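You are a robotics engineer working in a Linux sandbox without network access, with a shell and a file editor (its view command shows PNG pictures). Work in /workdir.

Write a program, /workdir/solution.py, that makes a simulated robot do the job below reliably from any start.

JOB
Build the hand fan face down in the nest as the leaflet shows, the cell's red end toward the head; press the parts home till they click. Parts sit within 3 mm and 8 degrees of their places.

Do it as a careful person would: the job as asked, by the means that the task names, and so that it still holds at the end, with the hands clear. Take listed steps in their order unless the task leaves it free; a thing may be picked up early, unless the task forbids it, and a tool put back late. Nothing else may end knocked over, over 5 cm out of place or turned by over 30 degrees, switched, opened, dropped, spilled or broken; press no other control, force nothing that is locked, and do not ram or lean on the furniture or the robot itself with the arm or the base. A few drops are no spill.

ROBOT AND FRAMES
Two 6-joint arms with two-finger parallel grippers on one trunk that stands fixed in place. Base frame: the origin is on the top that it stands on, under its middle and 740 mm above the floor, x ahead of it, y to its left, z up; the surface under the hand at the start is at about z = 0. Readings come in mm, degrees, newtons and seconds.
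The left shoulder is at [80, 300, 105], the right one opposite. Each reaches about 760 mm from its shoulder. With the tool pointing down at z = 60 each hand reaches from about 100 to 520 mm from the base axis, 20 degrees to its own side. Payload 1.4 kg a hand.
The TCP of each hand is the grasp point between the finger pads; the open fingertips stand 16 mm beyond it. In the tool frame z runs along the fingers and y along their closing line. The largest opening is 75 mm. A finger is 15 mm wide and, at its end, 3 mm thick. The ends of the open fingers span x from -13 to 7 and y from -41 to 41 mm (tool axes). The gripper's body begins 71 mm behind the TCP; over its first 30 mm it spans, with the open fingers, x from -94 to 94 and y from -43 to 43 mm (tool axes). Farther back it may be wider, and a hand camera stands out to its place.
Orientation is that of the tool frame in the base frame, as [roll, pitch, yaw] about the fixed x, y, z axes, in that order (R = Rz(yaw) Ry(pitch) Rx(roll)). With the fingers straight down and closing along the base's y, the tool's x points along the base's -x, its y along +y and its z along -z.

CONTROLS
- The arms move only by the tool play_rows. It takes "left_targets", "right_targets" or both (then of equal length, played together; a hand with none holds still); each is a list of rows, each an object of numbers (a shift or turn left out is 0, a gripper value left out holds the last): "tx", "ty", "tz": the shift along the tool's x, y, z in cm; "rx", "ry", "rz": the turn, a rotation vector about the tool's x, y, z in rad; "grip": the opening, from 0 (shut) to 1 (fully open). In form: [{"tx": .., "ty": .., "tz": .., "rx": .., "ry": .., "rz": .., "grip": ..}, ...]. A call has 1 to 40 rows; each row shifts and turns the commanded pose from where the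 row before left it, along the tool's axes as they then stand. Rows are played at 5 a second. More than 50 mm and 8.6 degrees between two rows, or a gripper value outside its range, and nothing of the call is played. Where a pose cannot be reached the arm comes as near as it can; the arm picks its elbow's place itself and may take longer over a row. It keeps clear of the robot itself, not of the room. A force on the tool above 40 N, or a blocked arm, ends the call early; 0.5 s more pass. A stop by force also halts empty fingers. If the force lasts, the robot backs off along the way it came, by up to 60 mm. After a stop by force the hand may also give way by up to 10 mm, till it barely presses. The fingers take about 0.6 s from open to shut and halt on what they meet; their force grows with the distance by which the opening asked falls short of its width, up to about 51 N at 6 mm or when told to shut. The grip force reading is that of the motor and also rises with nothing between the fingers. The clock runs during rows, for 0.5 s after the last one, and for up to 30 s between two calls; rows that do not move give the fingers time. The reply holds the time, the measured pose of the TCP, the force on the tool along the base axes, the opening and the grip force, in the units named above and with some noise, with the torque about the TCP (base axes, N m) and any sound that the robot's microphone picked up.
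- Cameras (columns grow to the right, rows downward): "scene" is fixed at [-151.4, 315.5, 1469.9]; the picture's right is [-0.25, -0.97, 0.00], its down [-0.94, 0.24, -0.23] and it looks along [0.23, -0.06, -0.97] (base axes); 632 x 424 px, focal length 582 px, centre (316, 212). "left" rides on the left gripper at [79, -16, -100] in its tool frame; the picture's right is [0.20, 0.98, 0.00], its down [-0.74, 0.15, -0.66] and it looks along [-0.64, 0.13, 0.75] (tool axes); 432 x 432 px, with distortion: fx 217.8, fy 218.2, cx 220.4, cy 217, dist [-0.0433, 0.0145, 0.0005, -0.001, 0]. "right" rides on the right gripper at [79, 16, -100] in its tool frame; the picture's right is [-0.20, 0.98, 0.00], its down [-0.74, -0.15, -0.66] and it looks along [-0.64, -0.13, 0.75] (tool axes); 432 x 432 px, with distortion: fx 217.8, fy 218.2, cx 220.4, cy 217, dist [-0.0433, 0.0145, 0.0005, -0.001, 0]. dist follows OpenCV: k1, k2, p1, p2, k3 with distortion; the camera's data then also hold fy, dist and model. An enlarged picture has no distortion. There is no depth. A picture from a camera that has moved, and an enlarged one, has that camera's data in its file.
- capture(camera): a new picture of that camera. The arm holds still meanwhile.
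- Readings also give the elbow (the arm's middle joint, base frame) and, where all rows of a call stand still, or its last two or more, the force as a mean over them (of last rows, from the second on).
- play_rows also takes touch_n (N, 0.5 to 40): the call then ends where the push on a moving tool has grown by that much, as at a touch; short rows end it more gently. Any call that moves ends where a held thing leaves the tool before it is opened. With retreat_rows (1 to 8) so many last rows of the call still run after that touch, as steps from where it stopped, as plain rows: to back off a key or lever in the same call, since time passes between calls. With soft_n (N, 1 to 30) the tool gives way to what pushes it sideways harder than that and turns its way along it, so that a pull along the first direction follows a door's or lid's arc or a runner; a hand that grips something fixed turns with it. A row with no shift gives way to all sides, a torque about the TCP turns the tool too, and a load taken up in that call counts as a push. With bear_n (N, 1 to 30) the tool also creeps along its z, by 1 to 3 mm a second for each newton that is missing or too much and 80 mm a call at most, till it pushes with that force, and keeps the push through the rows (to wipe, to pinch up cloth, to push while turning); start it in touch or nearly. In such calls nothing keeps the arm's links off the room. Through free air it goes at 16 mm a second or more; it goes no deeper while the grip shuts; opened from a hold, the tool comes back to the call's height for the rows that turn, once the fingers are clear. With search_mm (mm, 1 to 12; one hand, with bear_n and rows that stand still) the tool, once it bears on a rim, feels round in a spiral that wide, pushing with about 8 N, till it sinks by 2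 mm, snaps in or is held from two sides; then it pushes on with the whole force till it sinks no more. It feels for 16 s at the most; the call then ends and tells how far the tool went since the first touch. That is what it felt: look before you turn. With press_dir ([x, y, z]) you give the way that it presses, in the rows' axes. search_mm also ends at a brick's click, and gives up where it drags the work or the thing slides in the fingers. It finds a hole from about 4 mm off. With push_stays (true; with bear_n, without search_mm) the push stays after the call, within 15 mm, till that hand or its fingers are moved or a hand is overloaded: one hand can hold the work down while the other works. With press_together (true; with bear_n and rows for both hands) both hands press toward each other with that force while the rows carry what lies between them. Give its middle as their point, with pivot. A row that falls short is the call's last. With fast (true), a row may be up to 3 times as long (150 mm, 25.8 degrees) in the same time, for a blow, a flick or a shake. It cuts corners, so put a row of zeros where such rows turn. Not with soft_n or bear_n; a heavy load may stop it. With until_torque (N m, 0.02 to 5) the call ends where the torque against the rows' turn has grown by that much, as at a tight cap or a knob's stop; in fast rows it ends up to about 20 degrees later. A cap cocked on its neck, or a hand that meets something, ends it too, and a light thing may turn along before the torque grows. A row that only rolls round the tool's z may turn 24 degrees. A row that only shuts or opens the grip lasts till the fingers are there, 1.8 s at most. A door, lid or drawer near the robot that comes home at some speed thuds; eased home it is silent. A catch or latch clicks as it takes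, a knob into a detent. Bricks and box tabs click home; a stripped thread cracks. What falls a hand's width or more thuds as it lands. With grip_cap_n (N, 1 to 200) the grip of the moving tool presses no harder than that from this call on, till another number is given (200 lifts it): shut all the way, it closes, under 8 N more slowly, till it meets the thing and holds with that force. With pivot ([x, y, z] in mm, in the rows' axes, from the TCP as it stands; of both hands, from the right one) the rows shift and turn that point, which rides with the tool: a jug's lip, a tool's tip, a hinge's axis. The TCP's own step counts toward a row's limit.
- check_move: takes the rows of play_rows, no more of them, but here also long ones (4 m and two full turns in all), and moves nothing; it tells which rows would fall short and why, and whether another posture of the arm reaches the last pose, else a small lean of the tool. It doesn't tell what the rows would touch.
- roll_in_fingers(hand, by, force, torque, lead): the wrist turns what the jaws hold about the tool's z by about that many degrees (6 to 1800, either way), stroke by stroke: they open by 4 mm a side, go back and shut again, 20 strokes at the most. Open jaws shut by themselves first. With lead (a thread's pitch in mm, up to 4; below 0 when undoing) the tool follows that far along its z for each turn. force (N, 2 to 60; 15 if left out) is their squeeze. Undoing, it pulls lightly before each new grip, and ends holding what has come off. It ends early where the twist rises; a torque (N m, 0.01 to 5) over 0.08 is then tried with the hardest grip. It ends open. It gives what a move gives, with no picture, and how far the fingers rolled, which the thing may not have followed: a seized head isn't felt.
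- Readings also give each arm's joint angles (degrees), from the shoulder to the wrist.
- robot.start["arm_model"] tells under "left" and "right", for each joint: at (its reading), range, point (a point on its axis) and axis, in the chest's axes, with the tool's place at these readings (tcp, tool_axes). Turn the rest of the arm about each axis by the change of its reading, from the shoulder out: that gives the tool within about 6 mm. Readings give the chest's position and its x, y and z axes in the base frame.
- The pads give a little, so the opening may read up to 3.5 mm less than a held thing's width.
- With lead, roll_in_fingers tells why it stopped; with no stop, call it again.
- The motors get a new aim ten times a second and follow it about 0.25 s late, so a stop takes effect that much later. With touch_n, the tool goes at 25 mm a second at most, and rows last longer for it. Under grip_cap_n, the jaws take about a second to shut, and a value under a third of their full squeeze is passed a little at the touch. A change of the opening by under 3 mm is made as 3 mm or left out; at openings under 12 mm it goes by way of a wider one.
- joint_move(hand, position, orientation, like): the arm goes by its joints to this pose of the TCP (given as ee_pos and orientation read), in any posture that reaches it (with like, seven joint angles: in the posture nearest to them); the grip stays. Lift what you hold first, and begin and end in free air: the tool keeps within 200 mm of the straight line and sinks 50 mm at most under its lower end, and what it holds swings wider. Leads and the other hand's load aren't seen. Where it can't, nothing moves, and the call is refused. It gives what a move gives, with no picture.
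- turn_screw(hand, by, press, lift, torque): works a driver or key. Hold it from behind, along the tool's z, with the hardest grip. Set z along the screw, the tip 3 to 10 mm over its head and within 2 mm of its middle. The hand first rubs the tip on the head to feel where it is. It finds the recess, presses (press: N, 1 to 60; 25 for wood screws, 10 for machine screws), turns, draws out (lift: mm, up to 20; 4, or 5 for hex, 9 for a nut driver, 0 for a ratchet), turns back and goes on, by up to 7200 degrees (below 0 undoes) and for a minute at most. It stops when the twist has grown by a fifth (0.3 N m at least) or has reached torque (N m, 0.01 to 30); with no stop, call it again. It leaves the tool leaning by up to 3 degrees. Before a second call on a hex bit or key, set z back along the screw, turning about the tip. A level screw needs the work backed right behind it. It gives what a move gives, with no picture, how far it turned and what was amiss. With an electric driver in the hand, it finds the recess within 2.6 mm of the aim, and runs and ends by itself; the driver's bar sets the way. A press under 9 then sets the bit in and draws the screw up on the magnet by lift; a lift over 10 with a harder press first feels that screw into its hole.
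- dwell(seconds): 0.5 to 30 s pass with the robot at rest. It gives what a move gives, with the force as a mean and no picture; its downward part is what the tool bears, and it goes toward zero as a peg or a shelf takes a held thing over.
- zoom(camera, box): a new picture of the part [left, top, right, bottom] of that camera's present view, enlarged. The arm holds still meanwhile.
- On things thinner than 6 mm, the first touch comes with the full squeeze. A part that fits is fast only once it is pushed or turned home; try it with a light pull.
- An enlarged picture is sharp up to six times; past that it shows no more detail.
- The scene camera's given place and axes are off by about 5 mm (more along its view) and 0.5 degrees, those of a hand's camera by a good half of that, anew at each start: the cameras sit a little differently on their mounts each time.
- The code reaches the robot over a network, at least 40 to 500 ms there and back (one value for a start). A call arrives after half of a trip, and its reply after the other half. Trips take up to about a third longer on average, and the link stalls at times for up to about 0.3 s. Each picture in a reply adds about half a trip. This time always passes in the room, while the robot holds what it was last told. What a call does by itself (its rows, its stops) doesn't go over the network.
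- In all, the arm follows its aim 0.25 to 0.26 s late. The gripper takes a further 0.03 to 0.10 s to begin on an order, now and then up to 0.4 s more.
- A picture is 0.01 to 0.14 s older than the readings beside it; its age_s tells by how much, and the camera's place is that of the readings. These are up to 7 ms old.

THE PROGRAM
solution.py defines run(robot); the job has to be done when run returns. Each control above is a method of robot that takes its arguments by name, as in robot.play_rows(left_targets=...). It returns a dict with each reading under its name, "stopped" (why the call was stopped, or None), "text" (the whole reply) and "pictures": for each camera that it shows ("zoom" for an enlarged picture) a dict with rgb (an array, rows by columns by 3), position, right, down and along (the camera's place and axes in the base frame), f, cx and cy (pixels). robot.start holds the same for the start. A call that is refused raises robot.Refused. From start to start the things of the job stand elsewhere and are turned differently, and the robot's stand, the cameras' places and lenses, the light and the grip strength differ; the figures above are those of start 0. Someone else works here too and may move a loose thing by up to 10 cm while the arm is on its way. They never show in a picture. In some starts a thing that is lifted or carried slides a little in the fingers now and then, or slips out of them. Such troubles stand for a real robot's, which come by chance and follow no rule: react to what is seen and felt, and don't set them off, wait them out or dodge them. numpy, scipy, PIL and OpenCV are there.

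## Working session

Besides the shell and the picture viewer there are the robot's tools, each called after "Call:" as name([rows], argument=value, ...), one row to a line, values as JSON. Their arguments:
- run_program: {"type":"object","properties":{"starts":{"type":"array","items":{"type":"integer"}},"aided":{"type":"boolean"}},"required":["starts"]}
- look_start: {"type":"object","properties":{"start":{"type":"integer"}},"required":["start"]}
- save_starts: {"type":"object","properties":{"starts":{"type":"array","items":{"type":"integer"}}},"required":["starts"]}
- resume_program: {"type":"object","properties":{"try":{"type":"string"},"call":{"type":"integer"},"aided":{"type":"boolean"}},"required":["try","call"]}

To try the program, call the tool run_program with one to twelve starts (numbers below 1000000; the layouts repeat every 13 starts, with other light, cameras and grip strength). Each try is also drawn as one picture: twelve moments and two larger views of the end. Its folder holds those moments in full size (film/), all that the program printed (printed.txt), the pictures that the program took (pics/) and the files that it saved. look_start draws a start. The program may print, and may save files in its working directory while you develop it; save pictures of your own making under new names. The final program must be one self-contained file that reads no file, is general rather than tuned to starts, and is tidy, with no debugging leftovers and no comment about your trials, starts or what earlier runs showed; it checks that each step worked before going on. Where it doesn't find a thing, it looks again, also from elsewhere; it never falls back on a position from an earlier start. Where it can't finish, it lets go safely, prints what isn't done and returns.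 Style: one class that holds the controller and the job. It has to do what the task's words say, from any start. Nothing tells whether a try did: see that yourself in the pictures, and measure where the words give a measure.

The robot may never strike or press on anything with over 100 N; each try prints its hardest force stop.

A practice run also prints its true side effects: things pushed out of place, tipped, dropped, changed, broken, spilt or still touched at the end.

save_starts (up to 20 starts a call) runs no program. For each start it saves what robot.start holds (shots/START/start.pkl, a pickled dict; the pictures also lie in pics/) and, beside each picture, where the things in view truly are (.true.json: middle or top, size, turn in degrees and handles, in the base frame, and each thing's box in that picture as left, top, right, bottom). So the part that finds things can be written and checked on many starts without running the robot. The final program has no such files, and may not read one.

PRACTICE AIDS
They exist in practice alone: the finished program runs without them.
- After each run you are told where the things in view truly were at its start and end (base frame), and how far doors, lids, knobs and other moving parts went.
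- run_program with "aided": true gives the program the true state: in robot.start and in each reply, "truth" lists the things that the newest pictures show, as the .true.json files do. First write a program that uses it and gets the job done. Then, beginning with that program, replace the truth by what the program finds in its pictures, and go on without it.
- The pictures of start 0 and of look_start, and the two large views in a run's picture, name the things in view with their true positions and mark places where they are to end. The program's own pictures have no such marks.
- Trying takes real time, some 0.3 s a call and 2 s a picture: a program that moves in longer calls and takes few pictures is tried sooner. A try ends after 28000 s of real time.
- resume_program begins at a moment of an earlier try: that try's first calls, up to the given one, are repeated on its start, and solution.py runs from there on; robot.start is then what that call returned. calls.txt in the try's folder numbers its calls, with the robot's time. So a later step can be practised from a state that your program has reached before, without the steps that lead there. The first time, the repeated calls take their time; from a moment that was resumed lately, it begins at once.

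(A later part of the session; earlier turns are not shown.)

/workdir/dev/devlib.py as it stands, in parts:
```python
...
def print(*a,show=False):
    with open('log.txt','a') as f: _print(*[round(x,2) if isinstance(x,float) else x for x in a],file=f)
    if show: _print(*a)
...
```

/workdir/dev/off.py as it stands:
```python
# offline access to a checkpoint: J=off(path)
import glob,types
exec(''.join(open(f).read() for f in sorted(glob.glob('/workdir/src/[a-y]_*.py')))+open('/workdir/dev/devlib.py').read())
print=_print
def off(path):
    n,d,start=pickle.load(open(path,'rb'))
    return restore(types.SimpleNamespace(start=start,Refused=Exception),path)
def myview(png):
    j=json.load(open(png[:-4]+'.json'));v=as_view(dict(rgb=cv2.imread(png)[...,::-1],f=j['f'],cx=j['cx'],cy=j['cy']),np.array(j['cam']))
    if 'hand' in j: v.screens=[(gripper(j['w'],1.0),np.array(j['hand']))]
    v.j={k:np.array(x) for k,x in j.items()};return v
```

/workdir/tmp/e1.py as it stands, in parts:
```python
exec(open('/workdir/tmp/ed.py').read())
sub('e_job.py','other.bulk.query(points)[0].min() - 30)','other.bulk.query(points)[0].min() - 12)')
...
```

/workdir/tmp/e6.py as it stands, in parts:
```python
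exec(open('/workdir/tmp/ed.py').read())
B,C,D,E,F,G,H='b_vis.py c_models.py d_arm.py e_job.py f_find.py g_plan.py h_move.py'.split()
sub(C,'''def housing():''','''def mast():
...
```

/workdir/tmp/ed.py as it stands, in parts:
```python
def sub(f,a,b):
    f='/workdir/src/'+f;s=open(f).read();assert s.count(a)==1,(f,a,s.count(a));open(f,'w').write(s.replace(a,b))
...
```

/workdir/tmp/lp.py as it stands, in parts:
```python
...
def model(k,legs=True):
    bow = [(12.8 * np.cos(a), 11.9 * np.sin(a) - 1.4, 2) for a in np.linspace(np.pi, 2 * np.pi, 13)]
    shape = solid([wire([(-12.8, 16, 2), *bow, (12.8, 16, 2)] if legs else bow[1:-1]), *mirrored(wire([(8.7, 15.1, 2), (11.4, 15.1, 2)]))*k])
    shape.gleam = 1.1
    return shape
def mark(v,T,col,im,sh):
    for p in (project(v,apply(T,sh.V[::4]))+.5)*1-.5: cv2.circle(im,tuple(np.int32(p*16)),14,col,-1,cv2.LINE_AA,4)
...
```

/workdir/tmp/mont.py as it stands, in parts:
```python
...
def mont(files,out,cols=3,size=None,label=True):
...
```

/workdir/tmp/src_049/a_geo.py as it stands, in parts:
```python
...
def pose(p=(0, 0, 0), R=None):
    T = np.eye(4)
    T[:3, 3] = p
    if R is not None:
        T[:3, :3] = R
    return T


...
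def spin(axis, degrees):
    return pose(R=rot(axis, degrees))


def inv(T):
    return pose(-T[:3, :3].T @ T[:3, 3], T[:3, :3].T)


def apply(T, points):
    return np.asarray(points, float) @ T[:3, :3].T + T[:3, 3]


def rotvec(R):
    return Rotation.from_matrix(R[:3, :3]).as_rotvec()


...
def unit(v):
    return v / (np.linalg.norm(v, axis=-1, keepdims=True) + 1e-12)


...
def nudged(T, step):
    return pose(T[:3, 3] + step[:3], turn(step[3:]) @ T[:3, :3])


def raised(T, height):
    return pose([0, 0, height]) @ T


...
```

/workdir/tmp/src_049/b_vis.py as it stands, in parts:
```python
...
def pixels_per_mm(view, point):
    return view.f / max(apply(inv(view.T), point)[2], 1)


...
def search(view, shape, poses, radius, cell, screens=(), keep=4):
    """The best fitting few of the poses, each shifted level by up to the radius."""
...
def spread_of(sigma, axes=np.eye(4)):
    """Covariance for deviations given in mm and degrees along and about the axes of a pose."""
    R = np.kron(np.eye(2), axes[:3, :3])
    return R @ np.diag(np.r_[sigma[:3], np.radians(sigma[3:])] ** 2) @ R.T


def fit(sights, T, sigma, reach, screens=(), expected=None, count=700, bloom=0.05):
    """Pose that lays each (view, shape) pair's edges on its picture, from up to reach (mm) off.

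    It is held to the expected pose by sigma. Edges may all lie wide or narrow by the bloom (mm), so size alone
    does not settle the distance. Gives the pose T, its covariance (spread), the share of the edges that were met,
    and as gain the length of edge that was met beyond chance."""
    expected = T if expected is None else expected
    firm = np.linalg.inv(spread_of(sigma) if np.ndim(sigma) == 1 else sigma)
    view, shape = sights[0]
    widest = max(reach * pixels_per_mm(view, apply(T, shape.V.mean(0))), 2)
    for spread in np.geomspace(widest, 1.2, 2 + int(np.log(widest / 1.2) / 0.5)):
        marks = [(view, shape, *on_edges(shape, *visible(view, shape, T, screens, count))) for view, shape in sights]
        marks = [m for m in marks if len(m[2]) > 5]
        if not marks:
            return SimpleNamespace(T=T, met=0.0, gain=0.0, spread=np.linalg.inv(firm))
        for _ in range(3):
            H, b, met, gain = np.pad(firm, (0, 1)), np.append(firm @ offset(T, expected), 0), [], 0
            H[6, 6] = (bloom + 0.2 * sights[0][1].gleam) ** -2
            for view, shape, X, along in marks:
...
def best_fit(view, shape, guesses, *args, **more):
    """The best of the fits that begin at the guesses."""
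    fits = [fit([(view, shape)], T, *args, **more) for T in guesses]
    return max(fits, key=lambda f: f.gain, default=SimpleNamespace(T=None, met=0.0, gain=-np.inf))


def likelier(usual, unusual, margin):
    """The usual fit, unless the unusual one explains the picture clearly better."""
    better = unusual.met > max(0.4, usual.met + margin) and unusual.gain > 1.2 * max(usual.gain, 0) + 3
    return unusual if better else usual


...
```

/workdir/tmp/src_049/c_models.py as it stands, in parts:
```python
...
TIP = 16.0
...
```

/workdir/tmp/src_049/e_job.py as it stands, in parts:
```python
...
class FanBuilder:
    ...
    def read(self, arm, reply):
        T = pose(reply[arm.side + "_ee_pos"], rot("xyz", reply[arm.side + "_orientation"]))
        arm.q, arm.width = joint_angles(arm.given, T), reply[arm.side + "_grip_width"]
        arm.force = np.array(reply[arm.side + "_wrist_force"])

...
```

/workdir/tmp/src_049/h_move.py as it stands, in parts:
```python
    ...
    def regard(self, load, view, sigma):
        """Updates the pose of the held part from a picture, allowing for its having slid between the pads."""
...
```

View /workdir/tmp/m.png

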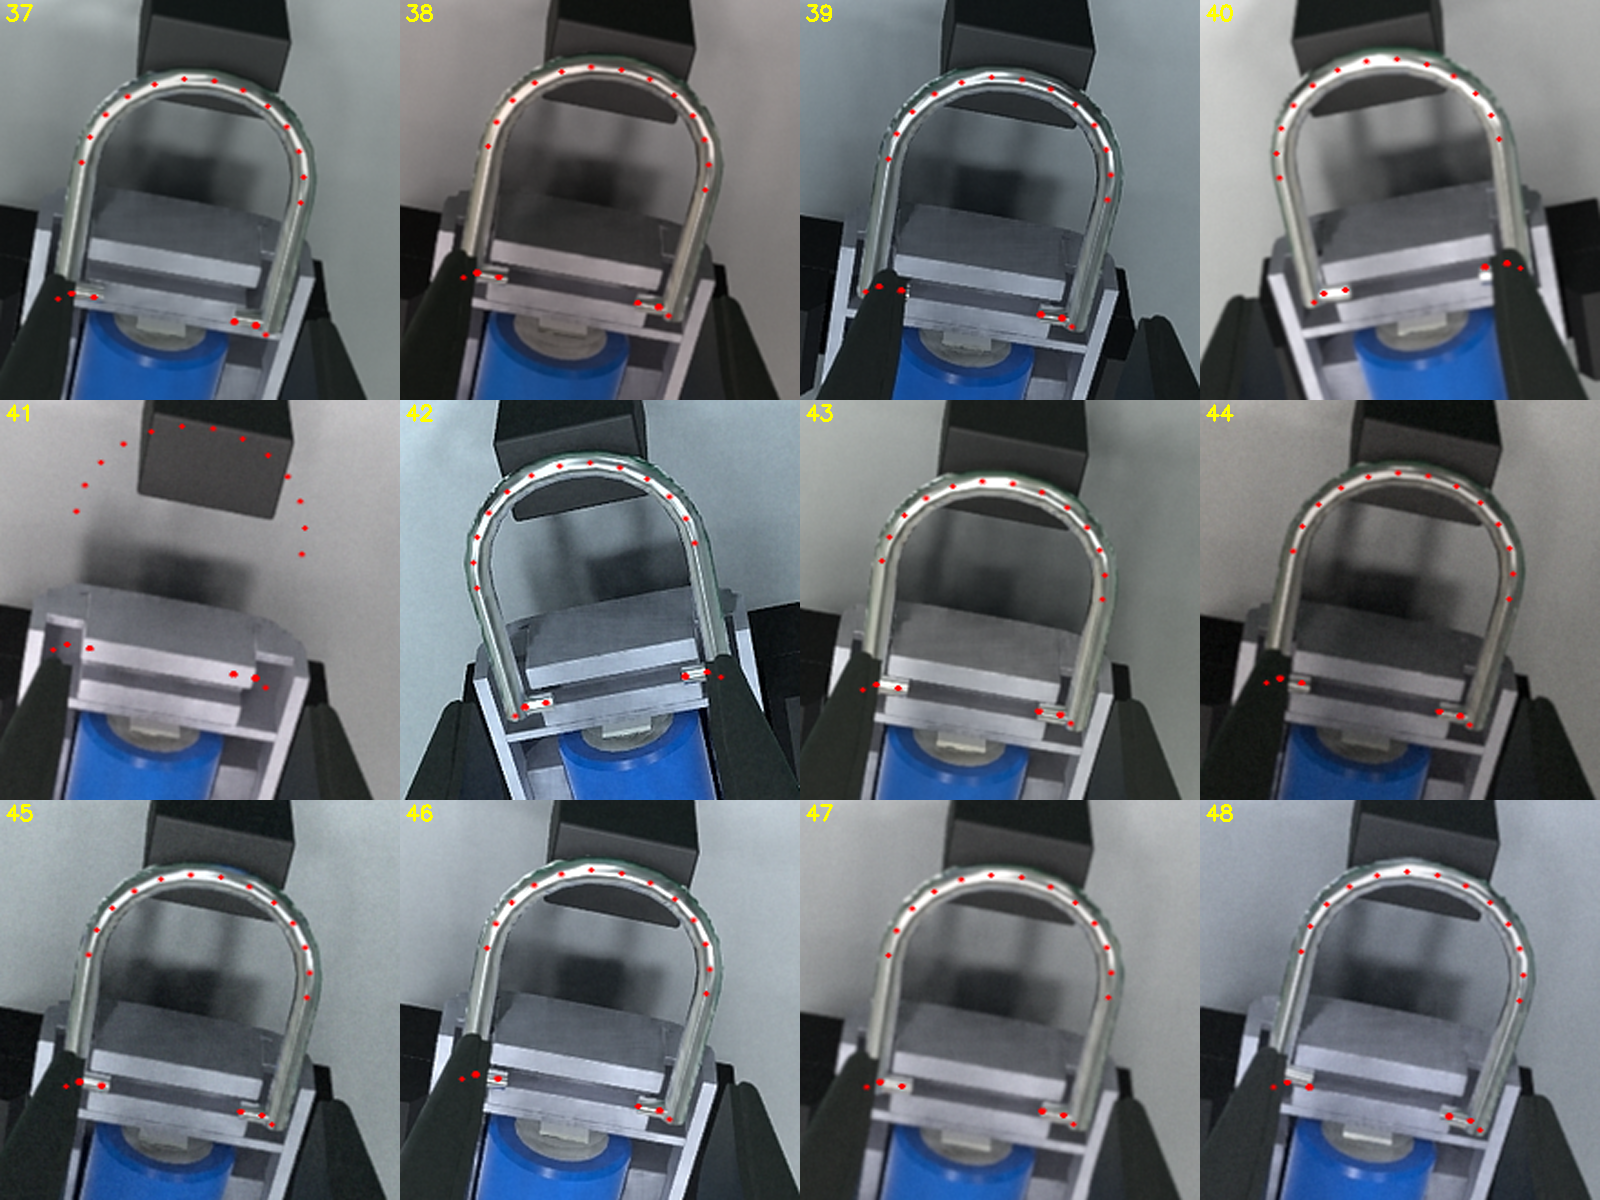

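```bash
cd /workdir && cat > tmp/lq.py <<'E'
exec(open('/workdir/tmp/lp.py').read().split("if __name__")[0])
import io,contextlib
W=pose([0,0,1.2])@spin('x',4.5)
D=[]
for s in range(37,49):
    J=off(sorted(glob.glob('runs/049_start%d/cp_*over_wire_loop.pk'%s))[0])
    F=sorted(glob.glob('runs/049_start%d/my/*placed_wire_loop.png'%s))
    D.append((s,J,[myview(f) for f in F[:3]]))
for k,g in ((1,1.1),(3,1.1),(5,1.1),(3,.8),(3,.6),(5,.6)):
    sh=model(k);sh.gleam=g;out=[]
    for s,J,V in D:
      for v in V[:2]:
        seat=v.j['seat'];scr=[(J.assembly,v.j['nest'])];E=seat@W
        cell=max(.5,1.3*g)
        flat=best_fit(v,sh,[E]+search(v,sh,[E],3,cell,scr,keep=2),spread_of([1,1.5,.3,1.5,.5,2],seat),1,scr,E,bloom=.1)
        poses=[raised(seat,h)@spin('xy',t) for h in (3,7) for t in ((0,0),(15,0),(-15,0),(0,15),(0,-15))]
        ask=best_fit(v,sh,search(v,sh,poses,8,cell,scr),[3,3,3,8,8,6],1,scr,bloom=.1)
        p=apply(inv(seat)@flat.T,[0,15.1,2])-[0,15.1,2]
        out.append('%d:%.1f,%.1f %.2f/%.2f%s'%(s,p[1],p[2],flat.met,ask.met,'A' if likelier(flat,ask,.11) is ask else ''))
    print(k,g,' | '.join(out))
E
time python3 tmp/lq.py
```

```text
1 1.1 37:1.8,2.3 0.46/0.31 | 37:2.2,2.4 0.48/0.36 | 38:-0.1,2.4 0.47/0.48 | 38:-0.1,2.5 0.49/0.48 | 39:0.8,2.5 0.39/0.35 | 39:0.8,2.5 0.39/0.33 | 40:-0.3,2.2 0.29/0.40A | 40:-0.1,2.2 0.34/0.41 | 41:2.3,2.4 0.06/0.20 | 41:0.1,2.2 0.33/0.35 | 42:0.6,2.7 0.40/0.38 | 42:0.7,2.7 0.37/0.35 | 43:0.7,2.3 0.42/0.39 | 44:0.6,2.3 0.37/0.36 | 44:0.6,2.4 0.42/0.35 | 45:0.8,2.5 0.38/0.35 | 45:0.9,2.6 0.44/0.38 | 46:0.1,2.6 0.40/0.34 | 47:0.7,2.3 0.40/0.37 | 48:0.8,2.8 0.28/0.34 | 48:0.9,2.9 0.29/0.35
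3 1.1 37:2.2,3.2 0.47/0.34 | 37:2.6,3.2 0.50/0.36 | 38:-0.1,2.5 0.44/0.46 | 38:-0.0,2.6 0.45/0.46 | 39:0.8,2.6 0.37/0.35 | 39:0.8,2.5 0.37/0.38 | 40:-0.4,2.0 0.27/0.41A | 40:-0.1,2.2 0.33/0.37 | 41:2.2,2.4 0.11/0.22 | 41:0.1,2.2 0.30/0.34 | 42:0.6,2.8 0.41/0.41 | 42:0.7,2.7 0.37/0.39 | 43:0.7,2.3 0.39/0.41 | 44:0.6,2.3 0.35/0.35 | 44:0.6,2.4 0.40/0.37 | 45:0.8,2.5 0.37/0.42 | 45:0.9,2.6 0.41/0.40 | 46:0.1,2.6 0.38/0.40 | 47:0.7,2.4 0.39/0.37 | 48:0.9,3.0 0.32/0.37 | 48:1.0,3.0 0.32/0.33
5 1.1 37:2.3,3.3 0.47/0.45 | 37:2.6,3.2 0.51/0.49 | 38:-0.1,2.6 0.42/0.44 | 38:-0.0,2.6 0.42/0.44 | 39:0.8,2.6 0.36/0.35 | 39:0.8,2.5 0.36/0.34 | 40:-0.5,2.0 0.26/0.42A | 40:-0.1,2.3 0.34/0.41 | 41:1.8,2.4 0.13/0.28 | 41:0.1,2.2 0.27/0.36 | 42:0.6,2.8 0.42/0.39 | 42:0.7,2.7 0.37/0.41 | 43:0.7,2.3 0.37/0.42 | 44:0.6,2.3 0.34/0.32 | 44:0.6,2.4 0.39/0.38 | 45:0.8,2.6 0.35/0.43 | 45:0.9,2.6 0.40/0.41 | 46:0.1,2.6 0.37/0.42 | 47:0.7,2.3 0.38/0.38 | 48:0.9,2.9 0.29/0.36 | 48:1.3,3.0 0.30/0.40
3 0.8 37:1.9,2.3 0.48/0.52 | 37:2.3,2.3 0.49/0.53 | 38:-0.1,2.6 0.49/0.51 | 38:-0.0,2.6 0.51/0.50 | 39:0.8,2.5 0.42/0.42 | 39:0.8,2.5 0.44/0.37 | 40:-0.4,2.3 0.38/0.41 | 40:-0.0,2.4 0.46/0.44 | 41:2.9,2.5 0.12/0.21 | 41:0.2,2.3 0.35/0.43 | 42:0.6,2.7 0.51/0.44 | 42:0.8,2.7 0.46/0.39 | 43:0.7,2.3 0.43/0.41 | 44:0.6,2.3 0.45/0.45 | 44:0.6,2.4 0.51/0.41 | 45:0.8,2.5 0.46/0.39 | 45:0.9,2.7 0.51/0.45 | 46:0.1,2.5 0.45/0.43 | 47:0.7,2.4 0.45/0.42 | 48:0.7,2.8 0.38/0.42 | 48:0.8,2.8 0.38/0.41
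3 0.6 37:1.9,2.6 0.48/0.50 | 37:2.2,2.2 0.50/0.52 | 38:-0.1,2.6 0.50/0.53 | 38:-0.1,2.6 0.52/0.53 | 39:0.8,2.4 0.43/0.43 | 39:0.7,2.4 0.44/0.41 | 40:-0.4,2.3 0.44/0.39 | 40:-0.1,2.4 0.49/0.49 | 41:4.0,2.5 0.14/0.22 | 41:-0.1,2.2 0.31/0.46A | 42:0.6,2.8 0.53/0.48 | 42:0.8,2.8 0.48/0.44 | 43:0.7,2.3 0.42/0.39 | 44:0.6,2.3 0.48/0.43 | 44:0.5,2.4 0.54/0.47 | 45:0.8,2.5 0.50/0.42 | 45:0.8,2.7 0.53/0.50 | 46:0.1,2.5 0.46/0.45 | 47:0.7,2.3 0.47/0.43 | 48:0.9,2.8 0.41/0.41 | 48:0.7,2.7 0.43/0.42
5 0.6 37:2.0,2.8 0.45/0.48 | 37:2.5,2.9 0.46/0.51 | 38:-0.0,2.8 0.49/0.52 | 38:-0.0,2.7 0.51/0.52 | 39:0.8,2.5 0.42/0.39 | 39:0.7,2.4 0.42/0.41 | 40:-0.4,2.3 0.45/0.41 | 40:-0.1,2.4 0.51/0.47 | 41:4.0,2.5 0.19/0.30 | 41:-0.2,2.2 0.28/0.45A | 42:0.6,2.7 0.53/0.46 | 42:0.8,2.8 0.47/0.46 | 43:0.6,2.2 0.41/0.41 | 44:0.6,2.3 0.47/0.39 | 44:0.5,2.4 0.54/0.44 | 45:0.8,2.5 0.49/0.44 | 45:0.8,2.7 0.52/0.46 | 46:0.1,2.5 0.44/0.45 | 47:0.6,2.4 0.46/0.45 | 48:0.7,2.8 0.41/0.43 | 48:0.7,2.8 0.43/0.43
real	1m15.089s
user	2m25.896s
sys	0m0.694s
```

```bash
cd /workdir && cat > tmp/lr.py <<'E'
exec(open('/workdir/tmp/lp.py').read().split("if __name__")[0])
D=[]
for s in range(37,49):
    J=off(sorted(glob.glob('runs/049_start%d/cp_*over_wire_loop.pk'%s))[0]);way=[A.load for A in J.arms if A.load][0]
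    f=[f for f in sorted(glob.glob('runs/049_start%d/my/*held_wire_loop.png'%s)) if int(f.split('/')[-1][:4])<=J.robot.n][-1]
    h=sorted(glob.glob('runs/049_start%d/my/*hover_wire_loop.png'%s))[:2]
    D.append((s,J,way,[myview(x) for x in [f]+h]))
P=print
for k,g,legs in ((1,1.1,1),(3,1.1,1),(3,.8,1),(5,.8,1),(3,.8,0)):
    sh=model(k,legs);sh.gleam=g;out=[];o=[]
    for s,J,way,V in D:
        way.part.shape=sh;way.pose=pose([0,0,-.4])@inv(way.grasp.pose);log=[];print=lambda *a:log.append(a);t='%d:'%s
        for n,v in enumerate(V):
            J.hand=lambda arm:v.j['hand']
            J.regard(way,v,(1.5,.3,.5,1,2,2) if n==0 else (.15,.1,.15,.3,.5,.5))
            a=log[-1];t+=' %.2f/%.2f%s'%(a[2],a[4],'S' if a[-1] else '')
            if n==0: im=v.rgb[...,::-1].copy();mark(v,v.j['hand']@way.pose,(0,0,255),im,sh);o.append(im)
        X=way.grasp.pose@way.pose;p=apply(X,[0,15.1,2])-[0,15.1,2]
        out.append(t+' y%.1f z%.1f p%.0f'%(p[1],p[2],np.degrees(rotvec(X))[0]))
    P(k,g,legs,' | '.join(out));mont(o,'tmp/m_%d_%.1f_%d.png'%(k,g,legs),4,400)
E
time python3 tmp/lr.py
```

```text
1 1.1 1 37: 0.23/0.29 0.22/0.44S 0.41/0.27 y-0.6 z-8.1 p-17 | 38: 0.32/0.48S 0.37/0.28 0.47/0.33 y-0.3 z-0.5 p-9 | 39: 0.36/0.54S 0.41/0.28 0.45/0.10 y0.1 z2.1 p-2 | 40: 0.34/0.55S 0.41/0.38 0.37/0.35 y-0.3 z-2.9 p-9 | 41: 0.39/0.51 0.49/0.39 0.55/0.53 y-0.0 z0.1 p-1 | 42: 0.53/0.24 0.51/0.43 0.51/0.57 y0.5 z0.8 p1 | 43: 0.56/0.35 0.53/0.40 0.57/0.51 y-0.8 z0.5 p1 | 44: 0.52/0.33 0.48/0.34 0.53/0.29 y0.3 z0.2 p-1 | 45: 0.55/0.53 0.51/0.13 0.55/0.35 y0.0 z0.3 p-0 | 46: 0.43/0.41 0.37/0.37 0.40/0.34 y-0.1 z0.2 p-1 | 47: 0.49/0.37 0.55/0.39 0.57/0.37 y0.2 z0.3 p-0 | 48: 0.54/0.25 0.38/0.29 0.40/0.46 y0.5 z0.3 p-0
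3 1.1 1 37: 0.16/0.33 0.17/0.37 0.19/0.44S y-0.2 z-7.1 p-15 | 38: 0.35/0.40 0.44/0.33 0.56/0.57 y1.2 z0.1 p-0 | 39: 0.29/0.36 0.12/0.47S 0.36/0.46 y1.1 z2.2 p12 | 40: 0.24/0.31 0.54/0.30 0.48/0.35 y0.2 z0.5 p0 | 41: 0.43/0.37 0.47/0.41 0.54/0.41 y-0.0 z0.2 p-1 | 42: 0.47/0.24 0.50/0.37 0.52/0.55 y0.5 z0.7 p1 | 43: 0.56/0.35 0.47/0.38 0.55/0.45 y-0.7 z0.5 p0 | 44: 0.51/0.34 0.42/0.35 0.54/0.27 y0.3 z0.3 p-1 | 45: 0.56/0.55 0.52/0.32 0.54/0.35 y0.0 z0.4 p-0 | 46: 0.38/0.43 0.37/0.32 0.40/0.38 y-0.1 z0.2 p-1 | 47: 0.44/0.33 0.47/0.38 0.56/0.31 y0.2 z0.2 p-0 | 48: 0.55/0.33 0.39/0.19 0.40/0.52 y0.4 z0.2 p-0
3 0.8 1 37: 0.13/0.29 0.20/0.49S 0.35/0.46 y-0.5 z-8.9 p-17 | 38: 0.32/0.49S 0.49/0.47 0.56/0.17 y0.3 z2.9 p0 | 39: 0.32/0.50S 0.42/0.33 0.53/0.32 y0.2 z2.0 p-1 | 40: 0.22/0.56S 0.45/0.32 0.47/0.40 y-0.4 z2.7 p1 | 41: 0.42/0.42 0.48/0.39 0.53/0.37 y0.1 z0.3 p-1 | 42: 0.29/0.23 0.52/0.46 0.58/0.58 y0.4 z0.7 p0 | 43: 0.48/0.43 0.47/0.34 0.45/0.38 y-0.8 z0.4 p0 | 44: 0.46/0.51 0.45/0.42 0.50/0.57 y0.3 z0.3 p-1 | 45: 0.48/0.53 0.45/0.36 0.51/0.57 y0.1 z0.4 p-0 | 46: 0.38/0.36 0.46/0.37 0.45/0.32 y-0.0 z0.3 p-1 | 47: 0.31/0.49S 0.51/0.33 0.55/0.56 y0.8 z-0.2 p2 | 48: 0.53/0.50 0.45/0.34 0.47/0.51 y0.4 z0.3 p-0
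5 0.8 1 37: 0.14/0.29 0.16/0.50S 0.31/0.46 y-0.4 z-8.9 p-18 | 38: 0.33/0.49S 0.51/0.54 0.60/0.58 y0.8 z1.4 p-0 | 39: 0.35/0.54S 0.39/0.56S 0.45/0.56 y0.7 z1.8 p6 | 40: 0.26/0.55S 0.37/0.35 0.40/0.34 y-0.4 z2.9 p1 | 41: 0.44/0.49 0.46/0.40 0.53/0.35 y0.1 z0.3 p-1 | 42: 0.35/0.17 0.54/0.50 0.60/0.62 y0.5 z0.7 p1 | 43: 0.49/0.45 0.44/0.40 0.43/0.37 y-0.7 z0.4 p0 | 44: 0.49/0.54 0.45/0.50 0.52/0.35 y0.4 z0.3 p-1 | 45: 0.51/0.54 0.46/0.30 0.52/0.57 y0.1 z0.4 p-0 | 46: 0.41/0.35 0.49/0.33 0.46/0.31 y0.0 z0.3 p-0 | 47: 0.36/0.50 0.43/0.34 0.54/0.55 y0.2 z0.2 p-0 | 48: 0.54/0.55 0.47/0.31 0.50/0.52 y0.4 z0.3 p-0
3 0.8 0 37: 0.13/0.27 0.20/0.53S 0.57/0.41 y-0.4 z3.7 p-1 | 38: 0.29/0.45S 0.54/0.57 0.62/0.62 y1.0 z0.9 p0 | 39: 0.30/0.50S 0.42/0.42 0.54/0.36 y0.2 z2.0 p-1 | 40: 0.12/0.57S 0.47/0.40 0.48/0.39 y-0.4 z2.6 p1 | 41: 0.40/0.38 0.47/0.37 0.54/0.41 y0.0 z0.3 p-1 | 42: 0.28/0.23 0.54/0.48 0.60/0.62 y0.4 z0.8 p0 | 43: 0.48/0.48 0.48/0.38 0.48/0.46 y-0.8 z0.5 p1 | 44: 0.44/0.49 0.44/0.44 0.50/0.38 y0.3 z0.3 p-1 | 45: 0.47/0.53 0.44/0.50 0.51/0.57 y0.1 z0.4 p-0 | 46: 0.36/0.29 0.46/0.56 0.45/0.38 y-0.0 z0.2 p-1 | 47: 0.28/0.48S 0.51/0.35 0.57/0.51 y1.9 z-1.6 p2 | 48: 0.53/0.53 0.46/0.42 0.48/0.50 y0.4 z0.3 p-0
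real	1m22.870s
user	1m22.276s
sys	0m0.703s
```

```bash
cd /workdir && for s in 37 38 39 40 41 42 46 48; do echo "--- $s"; awk '/built cell clamp/{f=1} /over wire loop/{f=0} f' runs/049_start$s/log.txt | grep -E "sight|in hand|  grip" | head -4 | cut -c1-150; done; cat > tmp/ls.py <<'E'
exec(open('/workdir/tmp/lp.py').read().split("if __name__")[0])
o=[]
for s in (37,38,39,40,41,42,46,48):
    J=off(sorted(glob.glob('runs/049_start%d/cp_*over_wire_loop.pk'%s))[0]);way=[A.load for A in J.arms if A.load][0];part=way.part
    f=[f for f in sorted(glob.glob('runs/049_start%d/my/*sight_wire_loop.png'%s)) if int(f.split('/')[-1][:4])<=J.robot.n][-1]
    v=myview(f);im=v.rgb[...,::-1].copy();mark(v,way.start,(0,0,255),im,part.shape)
    ray=inv(way.start)[:3,:3]@unit(way.start[:3,3]-v.T[:3,3]);print(s,'ray',ray)
    cv2.putText(im,str(s),(5,20),0,.7,(0,255,255),2);o.append(im)
mont(o,'tmp/m.png',4,400)
E
python3 tmp/ls.py
```

```text
--- 37
  sight [-0.98  0.35  0.03 -0.08  0.02 -0.87] 0.57 r 128.81 free z 0.9
  grip 27.4 28.6 off [ 0.14  0.04 -0.22] [ 0.14 -0.05 -0.23]
  in hand [ 1.51 -0.42 -0.59 -0.65 11.96  0.1 ] 0.23 -0.58 0.54 26.2 SLID
--- 38
  sight [-2.16  0.43  0.12 -0.1   0.32 -0.49] 0.51 r 141.13 free z 1.16
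  grip 27.4 28.6 off [-0.11 -0.25  0.12] [-0.21  0.14  0.22]
  in hand [ 0.97 -0.53 -1.16 -0.74  8.62  0.05] 0.32 7.42 0.5 22.96 SLID
--- 39
  sight [-0.14  0.77  0.05  0.01  0.13 -0.3 ] 0.59 r 112.04 free z 0.96
  grip 27.3 28.6 off [-0.14 -0.09 -0.07] [ 0.04  0.19 -0.18]
  in hand [ 0.75 -0.34 -1.88 -0.33  2.12  0.43] 0.39 13.1 0.54 26.41 SLID
--- 40
  sight [-0.62  0.89  0.06  0.01 -0.06 -0.32] 0.61 r 280.01 free z 1.05
  grip 27.5 28.6 off [0.08 0.05 0.24] [ 0.65 -0.34  0.04]
  in hand [ 0.11 -0.11  0.92 -0.27  8.91 -0.19] 0.29 4.53 0.55 26.74 SLID
--- 41
  sight [-1.51  0.64  0.02 -0.27  0.18 -0.1 ] 0.63 r 141.72 free z 0.93
  grip 27.4 28.6 off [ 0.55 -0.33 -0.21] [ 0.56 -0.42 -0.31]
  in hand [ 1.02 -0.34 -0.27 -0.25 10.23  0.01] 0.4 14.21 0.55 27.5 SLID
--- 42
  sight [-0.44  1.3   0.04 -0.06 -0.15 -0.52] 0.64 r 240.6 free z 1.0
  grip 27.2 28.6 off [-0.45  0.12 -0.16] [-0.06  0.03 -0.66]
  in hand [-0.06 -0.08 -0.04 -0.11 -0.8  -0.86] 0.55 26.99 0.23 -0.71 
--- 46
  sight [-1.08  0.05  0.06 -0.1   0.22 -0.88] 0.6 r 153.76 free z 1.07
  grip 27.4 28.6 off [0.14 0.47 0.02] [ 0.08  0.09 -0.45]
  in hand [ 0.01 -0.19  0.05 -0.25  0.99 -0.49] 0.46 19.82 0.52 25.23 
--- 48
  sight [ 1.17 -0.18 -0.23 -0.06  0.13  0.22] 0.49 r 169.1 free z -1.89
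  grip 27.1 28.6 off [-0.22  0.3   0.  ] [-0.21  0.31  0.1 ]
  in hand [-0.27 -0.2   0.05 -0.25  0.45  0.2 ] 0.52 25.15 0.25 0.55 
37 ray [-0.1   0.31 -0.94]
38 ray [-0.1   0.3  -0.95]
39 ray [-0.12  0.29 -0.95]
40 ray [ 0.1   0.3  -0.95]
41 ray [-0.11  0.3  -0.95]
42 ray [ 0.1   0.51 -0.85]
46 ray [-0.09  0.31 -0.95]
48 ray [-0.09  0.51 -0.86]
```

View /workdir/tmp/m.png

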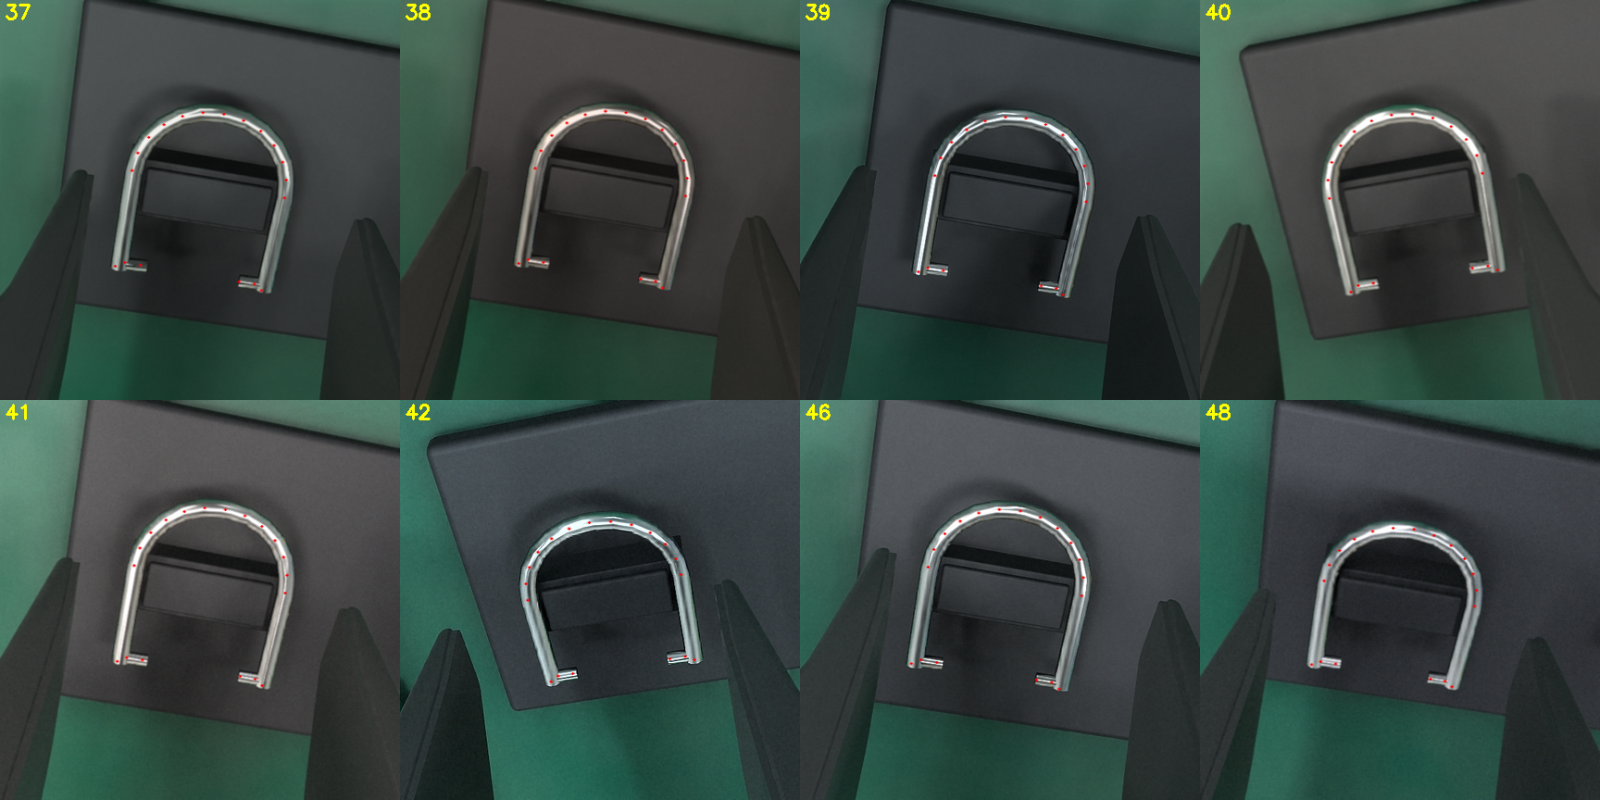

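```bash
cd /workdir && python3 - <<'E'
exec(open('tmp/ed.py').read())
sub('b_vis.py','''    widest = max(reach * pixels_per_mm(view, apply(T, shape.V.mean(0))), 2)
    for spread in np.geomspace(widest, 1.2, 2 + int(np.log(widest / 1.2) / 0.5)):''','''    scale = pixels_per_mm(view, apply(T, shape.V.mean(0)))
    finest = max(1.2, WANDER * shape.gleam * scale)
    widest = max(reach * scale, finest + 0.8)
    for spread in np.geomspace(widest, finest, 2 + int(np.log(widest / finest) / 0.5)):''')
E
cat > tmp/lr.py <<'E'
exec(open('/workdir/tmp/lp.py').read().split("if __name__")[0])
D=[]
for s in range(37,49):
    J=off(sorted(glob.glob('runs/049_start%d/cp_*over_wire_loop.pk'%s))[0]);way=[A.load for A in J.arms if A.load][0]
    f=[f for f in sorted(glob.glob('runs/049_start%d/my/*held_wire_loop.png'%s)) if int(f.split('/')[-1][:4])<=J.robot.n][-1]
    h=sorted(glob.glob('runs/049_start%d/my/*hover_wire_loop.png'%s))[:2]
    L=open('runs/049_start%d/log.txt'%s).read().split('built cell clamp')[1].split('over wire loop')[0]
    d=np.array(re.findall(r'in hand \[([^]]*)\]',L)[-1].split(),float)/[1,1,1,57,57,57]
    D.append((s,J,way,nudged(way.pose,-d),[myview(x) for x in [f]+h]))
P=print
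for k,g,legs,WANDER in eval(sys.argv[1]):
    sh=model(k,legs);sh.gleam=g;out=[];o=[]
    for s,J,way,prior,V in D:
        way.part.shape=sh;way.pose=prior;log=[];print=lambda *a:log.append(a);t='%d:'%s
        for n,v in enumerate(V):
            J.hand=lambda arm:v.j['hand']
            J.regard(way,v,(1.5,.3,.5,1,2,2) if n==0 else (.15,.1,.15,.3,.5,.5))
            a=log[-1];t+=' %.0f/%.0f%s'%(a[2]*100,a[4]*100,'S' if a[-1] else '')
            if n==0: im=v.rgb[...,::-1].copy();mark(v,v.j['hand']@way.pose,(0,0,255),im,sh);o.append(im)
        X=inv(prior)@way.pose;p=apply(X,[0,15.1,2])-[0,15.1,2]
        out.append(t+' y%.1f z%.1f p%.0f'%(p[1],p[2],np.degrees(rotvec(X))[0]))
    P(k,g,legs,WANDER,' | '.join(out));mont(o,'tmp/m_%d_%.1f_%d.png'%(k,g,legs),4,400)
E
(python3 tmp/lr.py "[(1,1.1,1,.45),(3,1.1,1,.45),(3,1.1,1,.7)]" & python3 tmp/lr.py "[(3,.8,1,.6),(5,.9,1,.6),(3,.9,0,.6)]"; wait)
```

```text
1 1.1 1 0.45 37: 66/66 57/51 62/48 y0.5 z-0.2 p-1 | 38: 67/67 55/43 62/62 y0.9 z-0.4 p-1 | 39: 69/69 49/43 50/50 y0.5 z-0.2 p-0 | 40: 68/68 60/47 48/42 y0.4 z-0.1 p-0 | 41: 70/70 60/49 63/47 y0.4 z-0.3 p-1 | 42: 72/72 58/52 62/56 y-0.1 z0.2 p1 | 43: 73/73 62/53 64/55 y-0.1 z0.1 p0 | 44: 71/71 56/41 60/38 y0.0 z-0.1 p-0 | 45: 71/71 56/19 60/49 y-0.0 z-0.0 p-0 | 46: 70/70 45/35 48/43 y-0.1 z-0.2 p-0 | 47: 73/73 62/46 64/48 y0.1 z-0.1 p-0 | 48: 69/69 50/31 54/59 y0.3 z-0.2 p-0
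3 1.1 1 0.45 37: 63/62 53/51 59/48 y0.5 z-0.1 p-0 | 38: 64/51 52/39 61/61 y0.9 z-0.3 p-0 | 39: 66/66 44/55 50/51 y0.6 z-0.1 p-0 | 40: 60/48 62/40 52/44 y0.4 z-0.0 p0 | 41: 69/69 59/48 61/45 y0.5 z-0.3 p-1 | 42: 69/69 57/43 62/62 y-0.1 z0.1 p1 | 43: 72/72 56/45 62/54 y-0.1 z0.1 p0 | 44: 70/70 52/41 60/36 y0.0 z-0.1 p-0 | 45: 69/69 56/42 59/41 y-0.0 z-0.0 p-0 | 46: 68/68 48/38 50/41 y-0.0 z-0.1 p-0 | 47: 72/72 57/44 61/46 y0.1 z-0.1 p-0 | 48: 68/68 50/22 54/60 y0.2 z-0.3 p-1
3 1.1 1 0.7 37: 69/69 57/48 63/49 y0.5 z-0.0 p0 | 38: 69/69 55/45 63/62 y0.9 z-0.2 p-0 | 39: 69/69 50/56 52/53 y0.6 z-0.0 p0 | 40: 67/67 63/53 53/48 y0.4 z0.0 p0 | 41: 72/72 62/55 64/50 y0.5 z-0.2 p-0 | 42: 70/70 59/54 66/66 y-0.1 z0.1 p1 | 43: 73/73 59/55 64/60 y-0.1 z0.0 p0 | 44: 72/72 55/46 62/48 y0.1 z-0.1 p-0 | 45: 71/71 58/50 60/46 y-0.0 z-0.0 p-0 | 46: 71/71 50/42 52/44 y-0.0 z-0.1 p-0 | 47: 74/74 60/50 64/51 y0.1 z-0.0 p0 | 48: 70/70 54/42 59/61 y0.2 z-0.3 p-1
3 0.8 1 0.6 37: 60/61 57/58 61/58 y0.5 z-0.0 p0 | 38: 64/66 57/38 63/62 y0.9 z-0.1 p-0 | 39: 67/67 49/60 58/60 y0.6 z-0.0 p-0 | 40: 60/70 67/67 68/68 y0.4 z0.2 p0 | 41: 68/68 60/52 63/65 y0.5 z-0.2 p-1 | 42: 64/44 62/58 66/66 y-0.1 z0.2 p0 | 43: 66/66 55/45 54/52 y-0.2 z0.1 p-0 | 44: 66/66 55/49 59/45 y0.0 z-0.1 p-1 | 45: 67/67 56/54 59/61 y-0.0 z0.0 p-0 | 46: 69/69 61/51 60/39 y0.0 z-0.1 p-0 | 47: 65/65 56/40 61/62 y0.1 z-0.0 p-0 | 48: 66/66 53/43 56/58 y0.1 z-0.2 p-1
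5 0.9 1 0.6 37: 62/63 54/57 61/41 y0.5 z-0.0 p0 | 38: 65/65 55/57 63/64 y0.9 z-0.1 p0 | 39: 68/68 47/59 57/58 y0.6 z-0.0 p0 | 40: 60/67 67/67 65/65 y0.4 z0.1 p1 | 41: 70/70 61/50 63/44 y0.5 z-0.2 p-1 | 42: 65/36 60/52 66/66 y-0.1 z0.2 p1 | 43: 69/69 54/53 57/54 y-0.1 z0.1 p0 | 44: 68/68 54/43 61/45 y0.1 z-0.1 p-0 | 45: 69/69 58/35 60/61 y0.0 z0.0 p-0 | 46: 69/69 59/48 60/41 y0.0 z-0.0 p-0 | 47: 69/69 55/43 62/61 y0.1 z-0.0 p0 | 48: 68/68 54/37 57/59 y0.2 z-0.3 p-1
3 0.9 0 0.6 37: 61/60 57/57 63/48 y0.5 z-0.1 p-0 | 38: 66/66 57/59 64/63 y0.9 z-0.2 p-1 | 39: 69/69 50/53 58/60 y0.6 z-0.1 p-0 | 40: 63/64 67/67 65/51 y0.3 z0.1 p0 | 41: 70/70 62/50 64/49 y0.5 z-0.3 p-1 | 42: 67/67 61/60 66/66 y-0.1 z0.2 p1 | 43: 70/70 57/52 59/57 y-0.2 z0.1 p-0 | 44: 68/68 55/56 61/46 y0.0 z-0.1 p-1 | 45: 69/69 58/51 61/61 y-0.0 z-0.0 p-0 | 46: 70/70 59/47 59/46 y0.0 z-0.2 p-1 | 47: 70/70 58/49 63/64 y0.1 z-0.1 p-0 | 48: 68/68 54/46 57/60 y0.2 z-0.2 p-0
```

```bash
cd /workdir && cat > tmp/lt.py <<'E'
exec(open('/workdir/tmp/lr.py').read().split("P=print")[0])
P=print
for k,g,legs,WANDER in eval(sys.argv[1]):
    sh=model(k,legs);sh.gleam=g
    for dz,da,n in ((2,0,0),(0,12,0),(0,-12,0),(1,25,0),(2,0,1),(0,12,1),(0,-12,1),(1,-25,1)):
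      out=[]
      for s,J,way,prior,V in D[::2]:
        S=pose([0,0,TIP-3+dz])@spin('y',da)@pose([0,0,3-TIP])
        way.part.shape=sh;way.pose=inv(S)@prior;log=[];print=lambda *a:log.append(a);v=V[n];J.hand=lambda arm:v.j['hand']
        J.regard(way,v,(1.5,.3,.5,1,2,2) if n==0 else (.15,.1,.15,.3,.5,.5));a=log[-1]
        X=inv(prior)@way.pose;p=apply(X,[0,15.1,2])-[0,15.1,2]
        out.append('%.0f/%.0f%s y%.1f z%.1f p%.0f'%(a[2]*100,a[4]*100,'S' if a[-1] else '',p[1],p[2],np.degrees(rotvec(X))[0]))
      P(k,dz,da,n,' | '.join(out))
E
(python3 tmp/lt.py "[(1,1.1,1,.45)]" > tmp/o1 & python3 tmp/lt.py "[(4,1.1,1,.5)]" > tmp/o2; wait); cat tmp/o1 tmp/o2
sed -i 's/^for k,g in .*/for k,g,WANDER in eval(sys.argv[1]):/' tmp/lq.py; (python3 tmp/lq.py "[(1,1.1,.45)]" > tmp/o1 & python3 tmp/lq.py "[(4,1.1,.5)]" > tmp/o2; wait); cat tmp/o1 tmp/o2
```

```text
1 2 0 0 70/70 y-0.2 z1.8 p-1 | 70/70 y-0.1 z1.9 p-0 | 72/72 y-0.3 z1.7 p-1 | 69/69 y-1.4 z1.8 p-0 | 68/68 y-1.2 z1.8 p-0 | 73/73 y-1.1 z1.7 p-0
1 0 12 0 63/65 y0.3 z2.9 p11 | 61/70 y0.6 z3.0 p11 | 62/68 y0.6 z2.8 p12 | 61/61 y0.7 z3.2 p11 | 57/59 y0.7 z3.3 p11 | 59/63 y0.9 z3.3 p11
1 0 -12 0 65/65 y-0.8 z-3.2 p-12 | 64/70 y-0.7 z-3.1 p-11 | 66/66 y-0.8 z-3.0 p-12 | 60/61 y-1.9 z-3.0 p-10 | 57/59 y-1.7 z-3.1 p-11 | 61/63 y-1.6 z-3.2 p-11
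1 1 25 0 57/65 y-1.1 z7.5 p25 | 59/70 y-0.9 z7.5 p25 | 60/69 y-0.9 z7.2 p25 | 55/62 y-0.2 z7.6 p25 | 53/68S y0.2 z-0.0 p1 | 55/62 y-0.2 z7.9 p25
1 2 0 1 46/46 y0.4 z1.9 p0 | 43/39 y0.3 z1.9 p0 | 52/45 y0.3 z1.9 p0 | 17/52S y1.3 z-6.5 p-8 | 18/17 y0.0 z2.0 p0 | 39/50 y-0.3 z1.9 p0
1 0 12 1 40/53 y-0.0 z3.3 p12 | 37/41 y0.0 z3.3 p12 | 25/50S y-1.9 z-12.6 p-25 | 39/54S y0.7 z-6.9 p-10 | 28/19 y-0.1 z3.4 p12 | 26/49S y0.1 z-14.0 p-22
1 0 -12 1 45/53 y-0.4 z-3.3 p-12 | 37/41 y-0.4 z-3.2 p-12 | 42/50 y-0.4 z-3.1 p-12 | 12/54S y0.7 z-6.9 p-10 | 11/19 y-0.6 z-3.4 p-12 | 25/49S y0.1 z-14.0 p-22
1 1 -25 1 2/51S y-0.6 z-10.4 p-18 | 1/41S y-2.7 z-12.1 p-26 | 2/47S y-1.4 z-13.3 p-24 | 5/53S y1.0 z-6.1 p-8 | 7/38 y-1.6 z-5.9 p-25 | 5/46S y-1.1 z-12.8 p-23
4 2 0 0 68/68 y-0.2 z1.9 p-0 | 69/69 y-0.1 z1.9 p-0 | 71/71 y-0.3 z1.7 p-1 | 70/70 y-1.5 z1.6 p-1 | 68/68 y-1.3 z1.6 p-1 | 71/71 y-1.1 z1.6 p-1
4 0 12 0 58/60 y0.0 z2.9 p11 | 51/69S y-0.2 z1.8 p-1 | 49/69S y-0.4 z1.1 p-4 | 45/46 y0.6 z3.2 p11 | 41/68S y1.9 z-2.3 p3 | 43/51 y0.9 z3.3 p11
4 0 -12 0 49/55 y-0.8 z-3.2 p-12 | 50/69S y-0.2 z1.8 p-1 | 49/69S y-0.4 z1.1 p-4 | 43/46 y-1.9 z-3.0 p-11 | 39/68S y1.9 z-2.3 p3 | 42/51 y-1.6 z-3.2 p-11
4 1 25 0 45/61S y-0.2 z1.1 p-3 | 46/67S y-0.2 z1.2 p-3 | 45/68S y-0.3 z0.9 p-4 | 43/46 y-0.3 z7.6 p25 | 40/68S y0.2 z-0.2 p1 | 42/66S y0.4 z0.2 p3
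4 2 0 1 44/37 y0.4 z1.9 p0 | 45/42 y0.3 z1.9 p0 | 51/48 y0.2 z1.8 p0 | 20/47S y1.8 z-7.4 p-7 | 17/26 y0.0 z2.0 p0 | 38/48 y-0.3 z1.8 p0
4 0 12 1 40/40 y-0.1 z3.3 p12 | 41/54 y-0.1 z3.3 p12 | 29/49S y-1.7 z-12.8 p-24 | 27/51S y1.3 z-6.6 p-7 | 19/32 y-0.1 z3.4 p12 | 20/49S y-3.6 z-9.4 p-24
4 0 -12 1 35/40 y-0.4 z-3.3 p-12 | 28/54S y0.8 z1.5 p11 | 31/49S y-1.7 z-12.8 p-24 | 19/51S y1.3 z-6.6 p-7 | 8/32 y-0.6 z-3.4 p-12 | 25/49S y-3.6 z-9.4 p-24
4 1 -25 1 2/36 y-0.8 z-5.9 p-25 | 2/55S y0.9 z0.6 p6 | 2/50S y-1.5 z-13.7 p-24 | 8/36 y-1.5 z-5.6 p-25 | 7/42S y1.3 z-1.5 p1 | 8/47S y-2.6 z-10.8 p-24
1 1.1 37:1.9,2.4 0.54/0.49 | 37:2.3,2.4 0.56/0.51 | 38:-0.1,2.4 0.55/0.54 | 38:-0.1,2.4 0.55/0.57 | 39:0.8,2.5 0.46/0.43 | 39:0.8,2.4 0.45/0.42 | 40:-0.3,2.2 0.43/0.47 | 40:-0.1,2.3 0.46/0.47 | 41:2.3,2.4 0.09/0.24 | 41:0.1,2.3 0.41/0.45 | 42:0.6,2.7 0.48/0.46 | 42:0.7,2.6 0.46/0.43 | 43:0.7,2.3 0.53/0.53 | 44:0.6,2.3 0.43/0.44 | 44:0.6,2.4 0.48/0.41 | 45:0.9,2.5 0.45/0.45 | 45:0.9,2.5 0.50/0.48 | 46:0.1,2.5 0.50/0.49 | 47:0.7,2.4 0.49/0.48 | 48:0.8,2.6 0.43/0.45 | 48:0.9,2.7 0.43/0.46
4 1.1 37:2.3,3.1 0.55/0.56 | 37:2.6,3.0 0.58/0.45 | 38:-0.1,2.5 0.50/0.55 | 38:-0.0,2.5 0.50/0.56 | 39:0.8,2.5 0.44/0.45 | 39:0.8,2.5 0.43/0.44 | 40:-0.4,2.1 0.44/0.49 | 40:-0.1,2.3 0.48/0.50 | 41:2.2,2.4 0.16/0.30 | 41:0.0,2.3 0.37/0.46 | 42:0.7,2.7 0.50/0.48 | 42:0.8,2.7 0.46/0.50 | 43:0.7,2.3 0.51/0.49 | 44:0.6,2.3 0.41/0.43 | 44:0.6,2.4 0.45/0.44 | 45:0.9,2.5 0.43/0.49 | 45:0.9,2.6 0.47/0.45 | 46:0.2,2.5 0.48/0.44 | 47:0.7,2.4 0.47/0.46 | 48:0.9,2.8 0.43/0.48 | 48:1.0,2.8 0.43/0.48
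```

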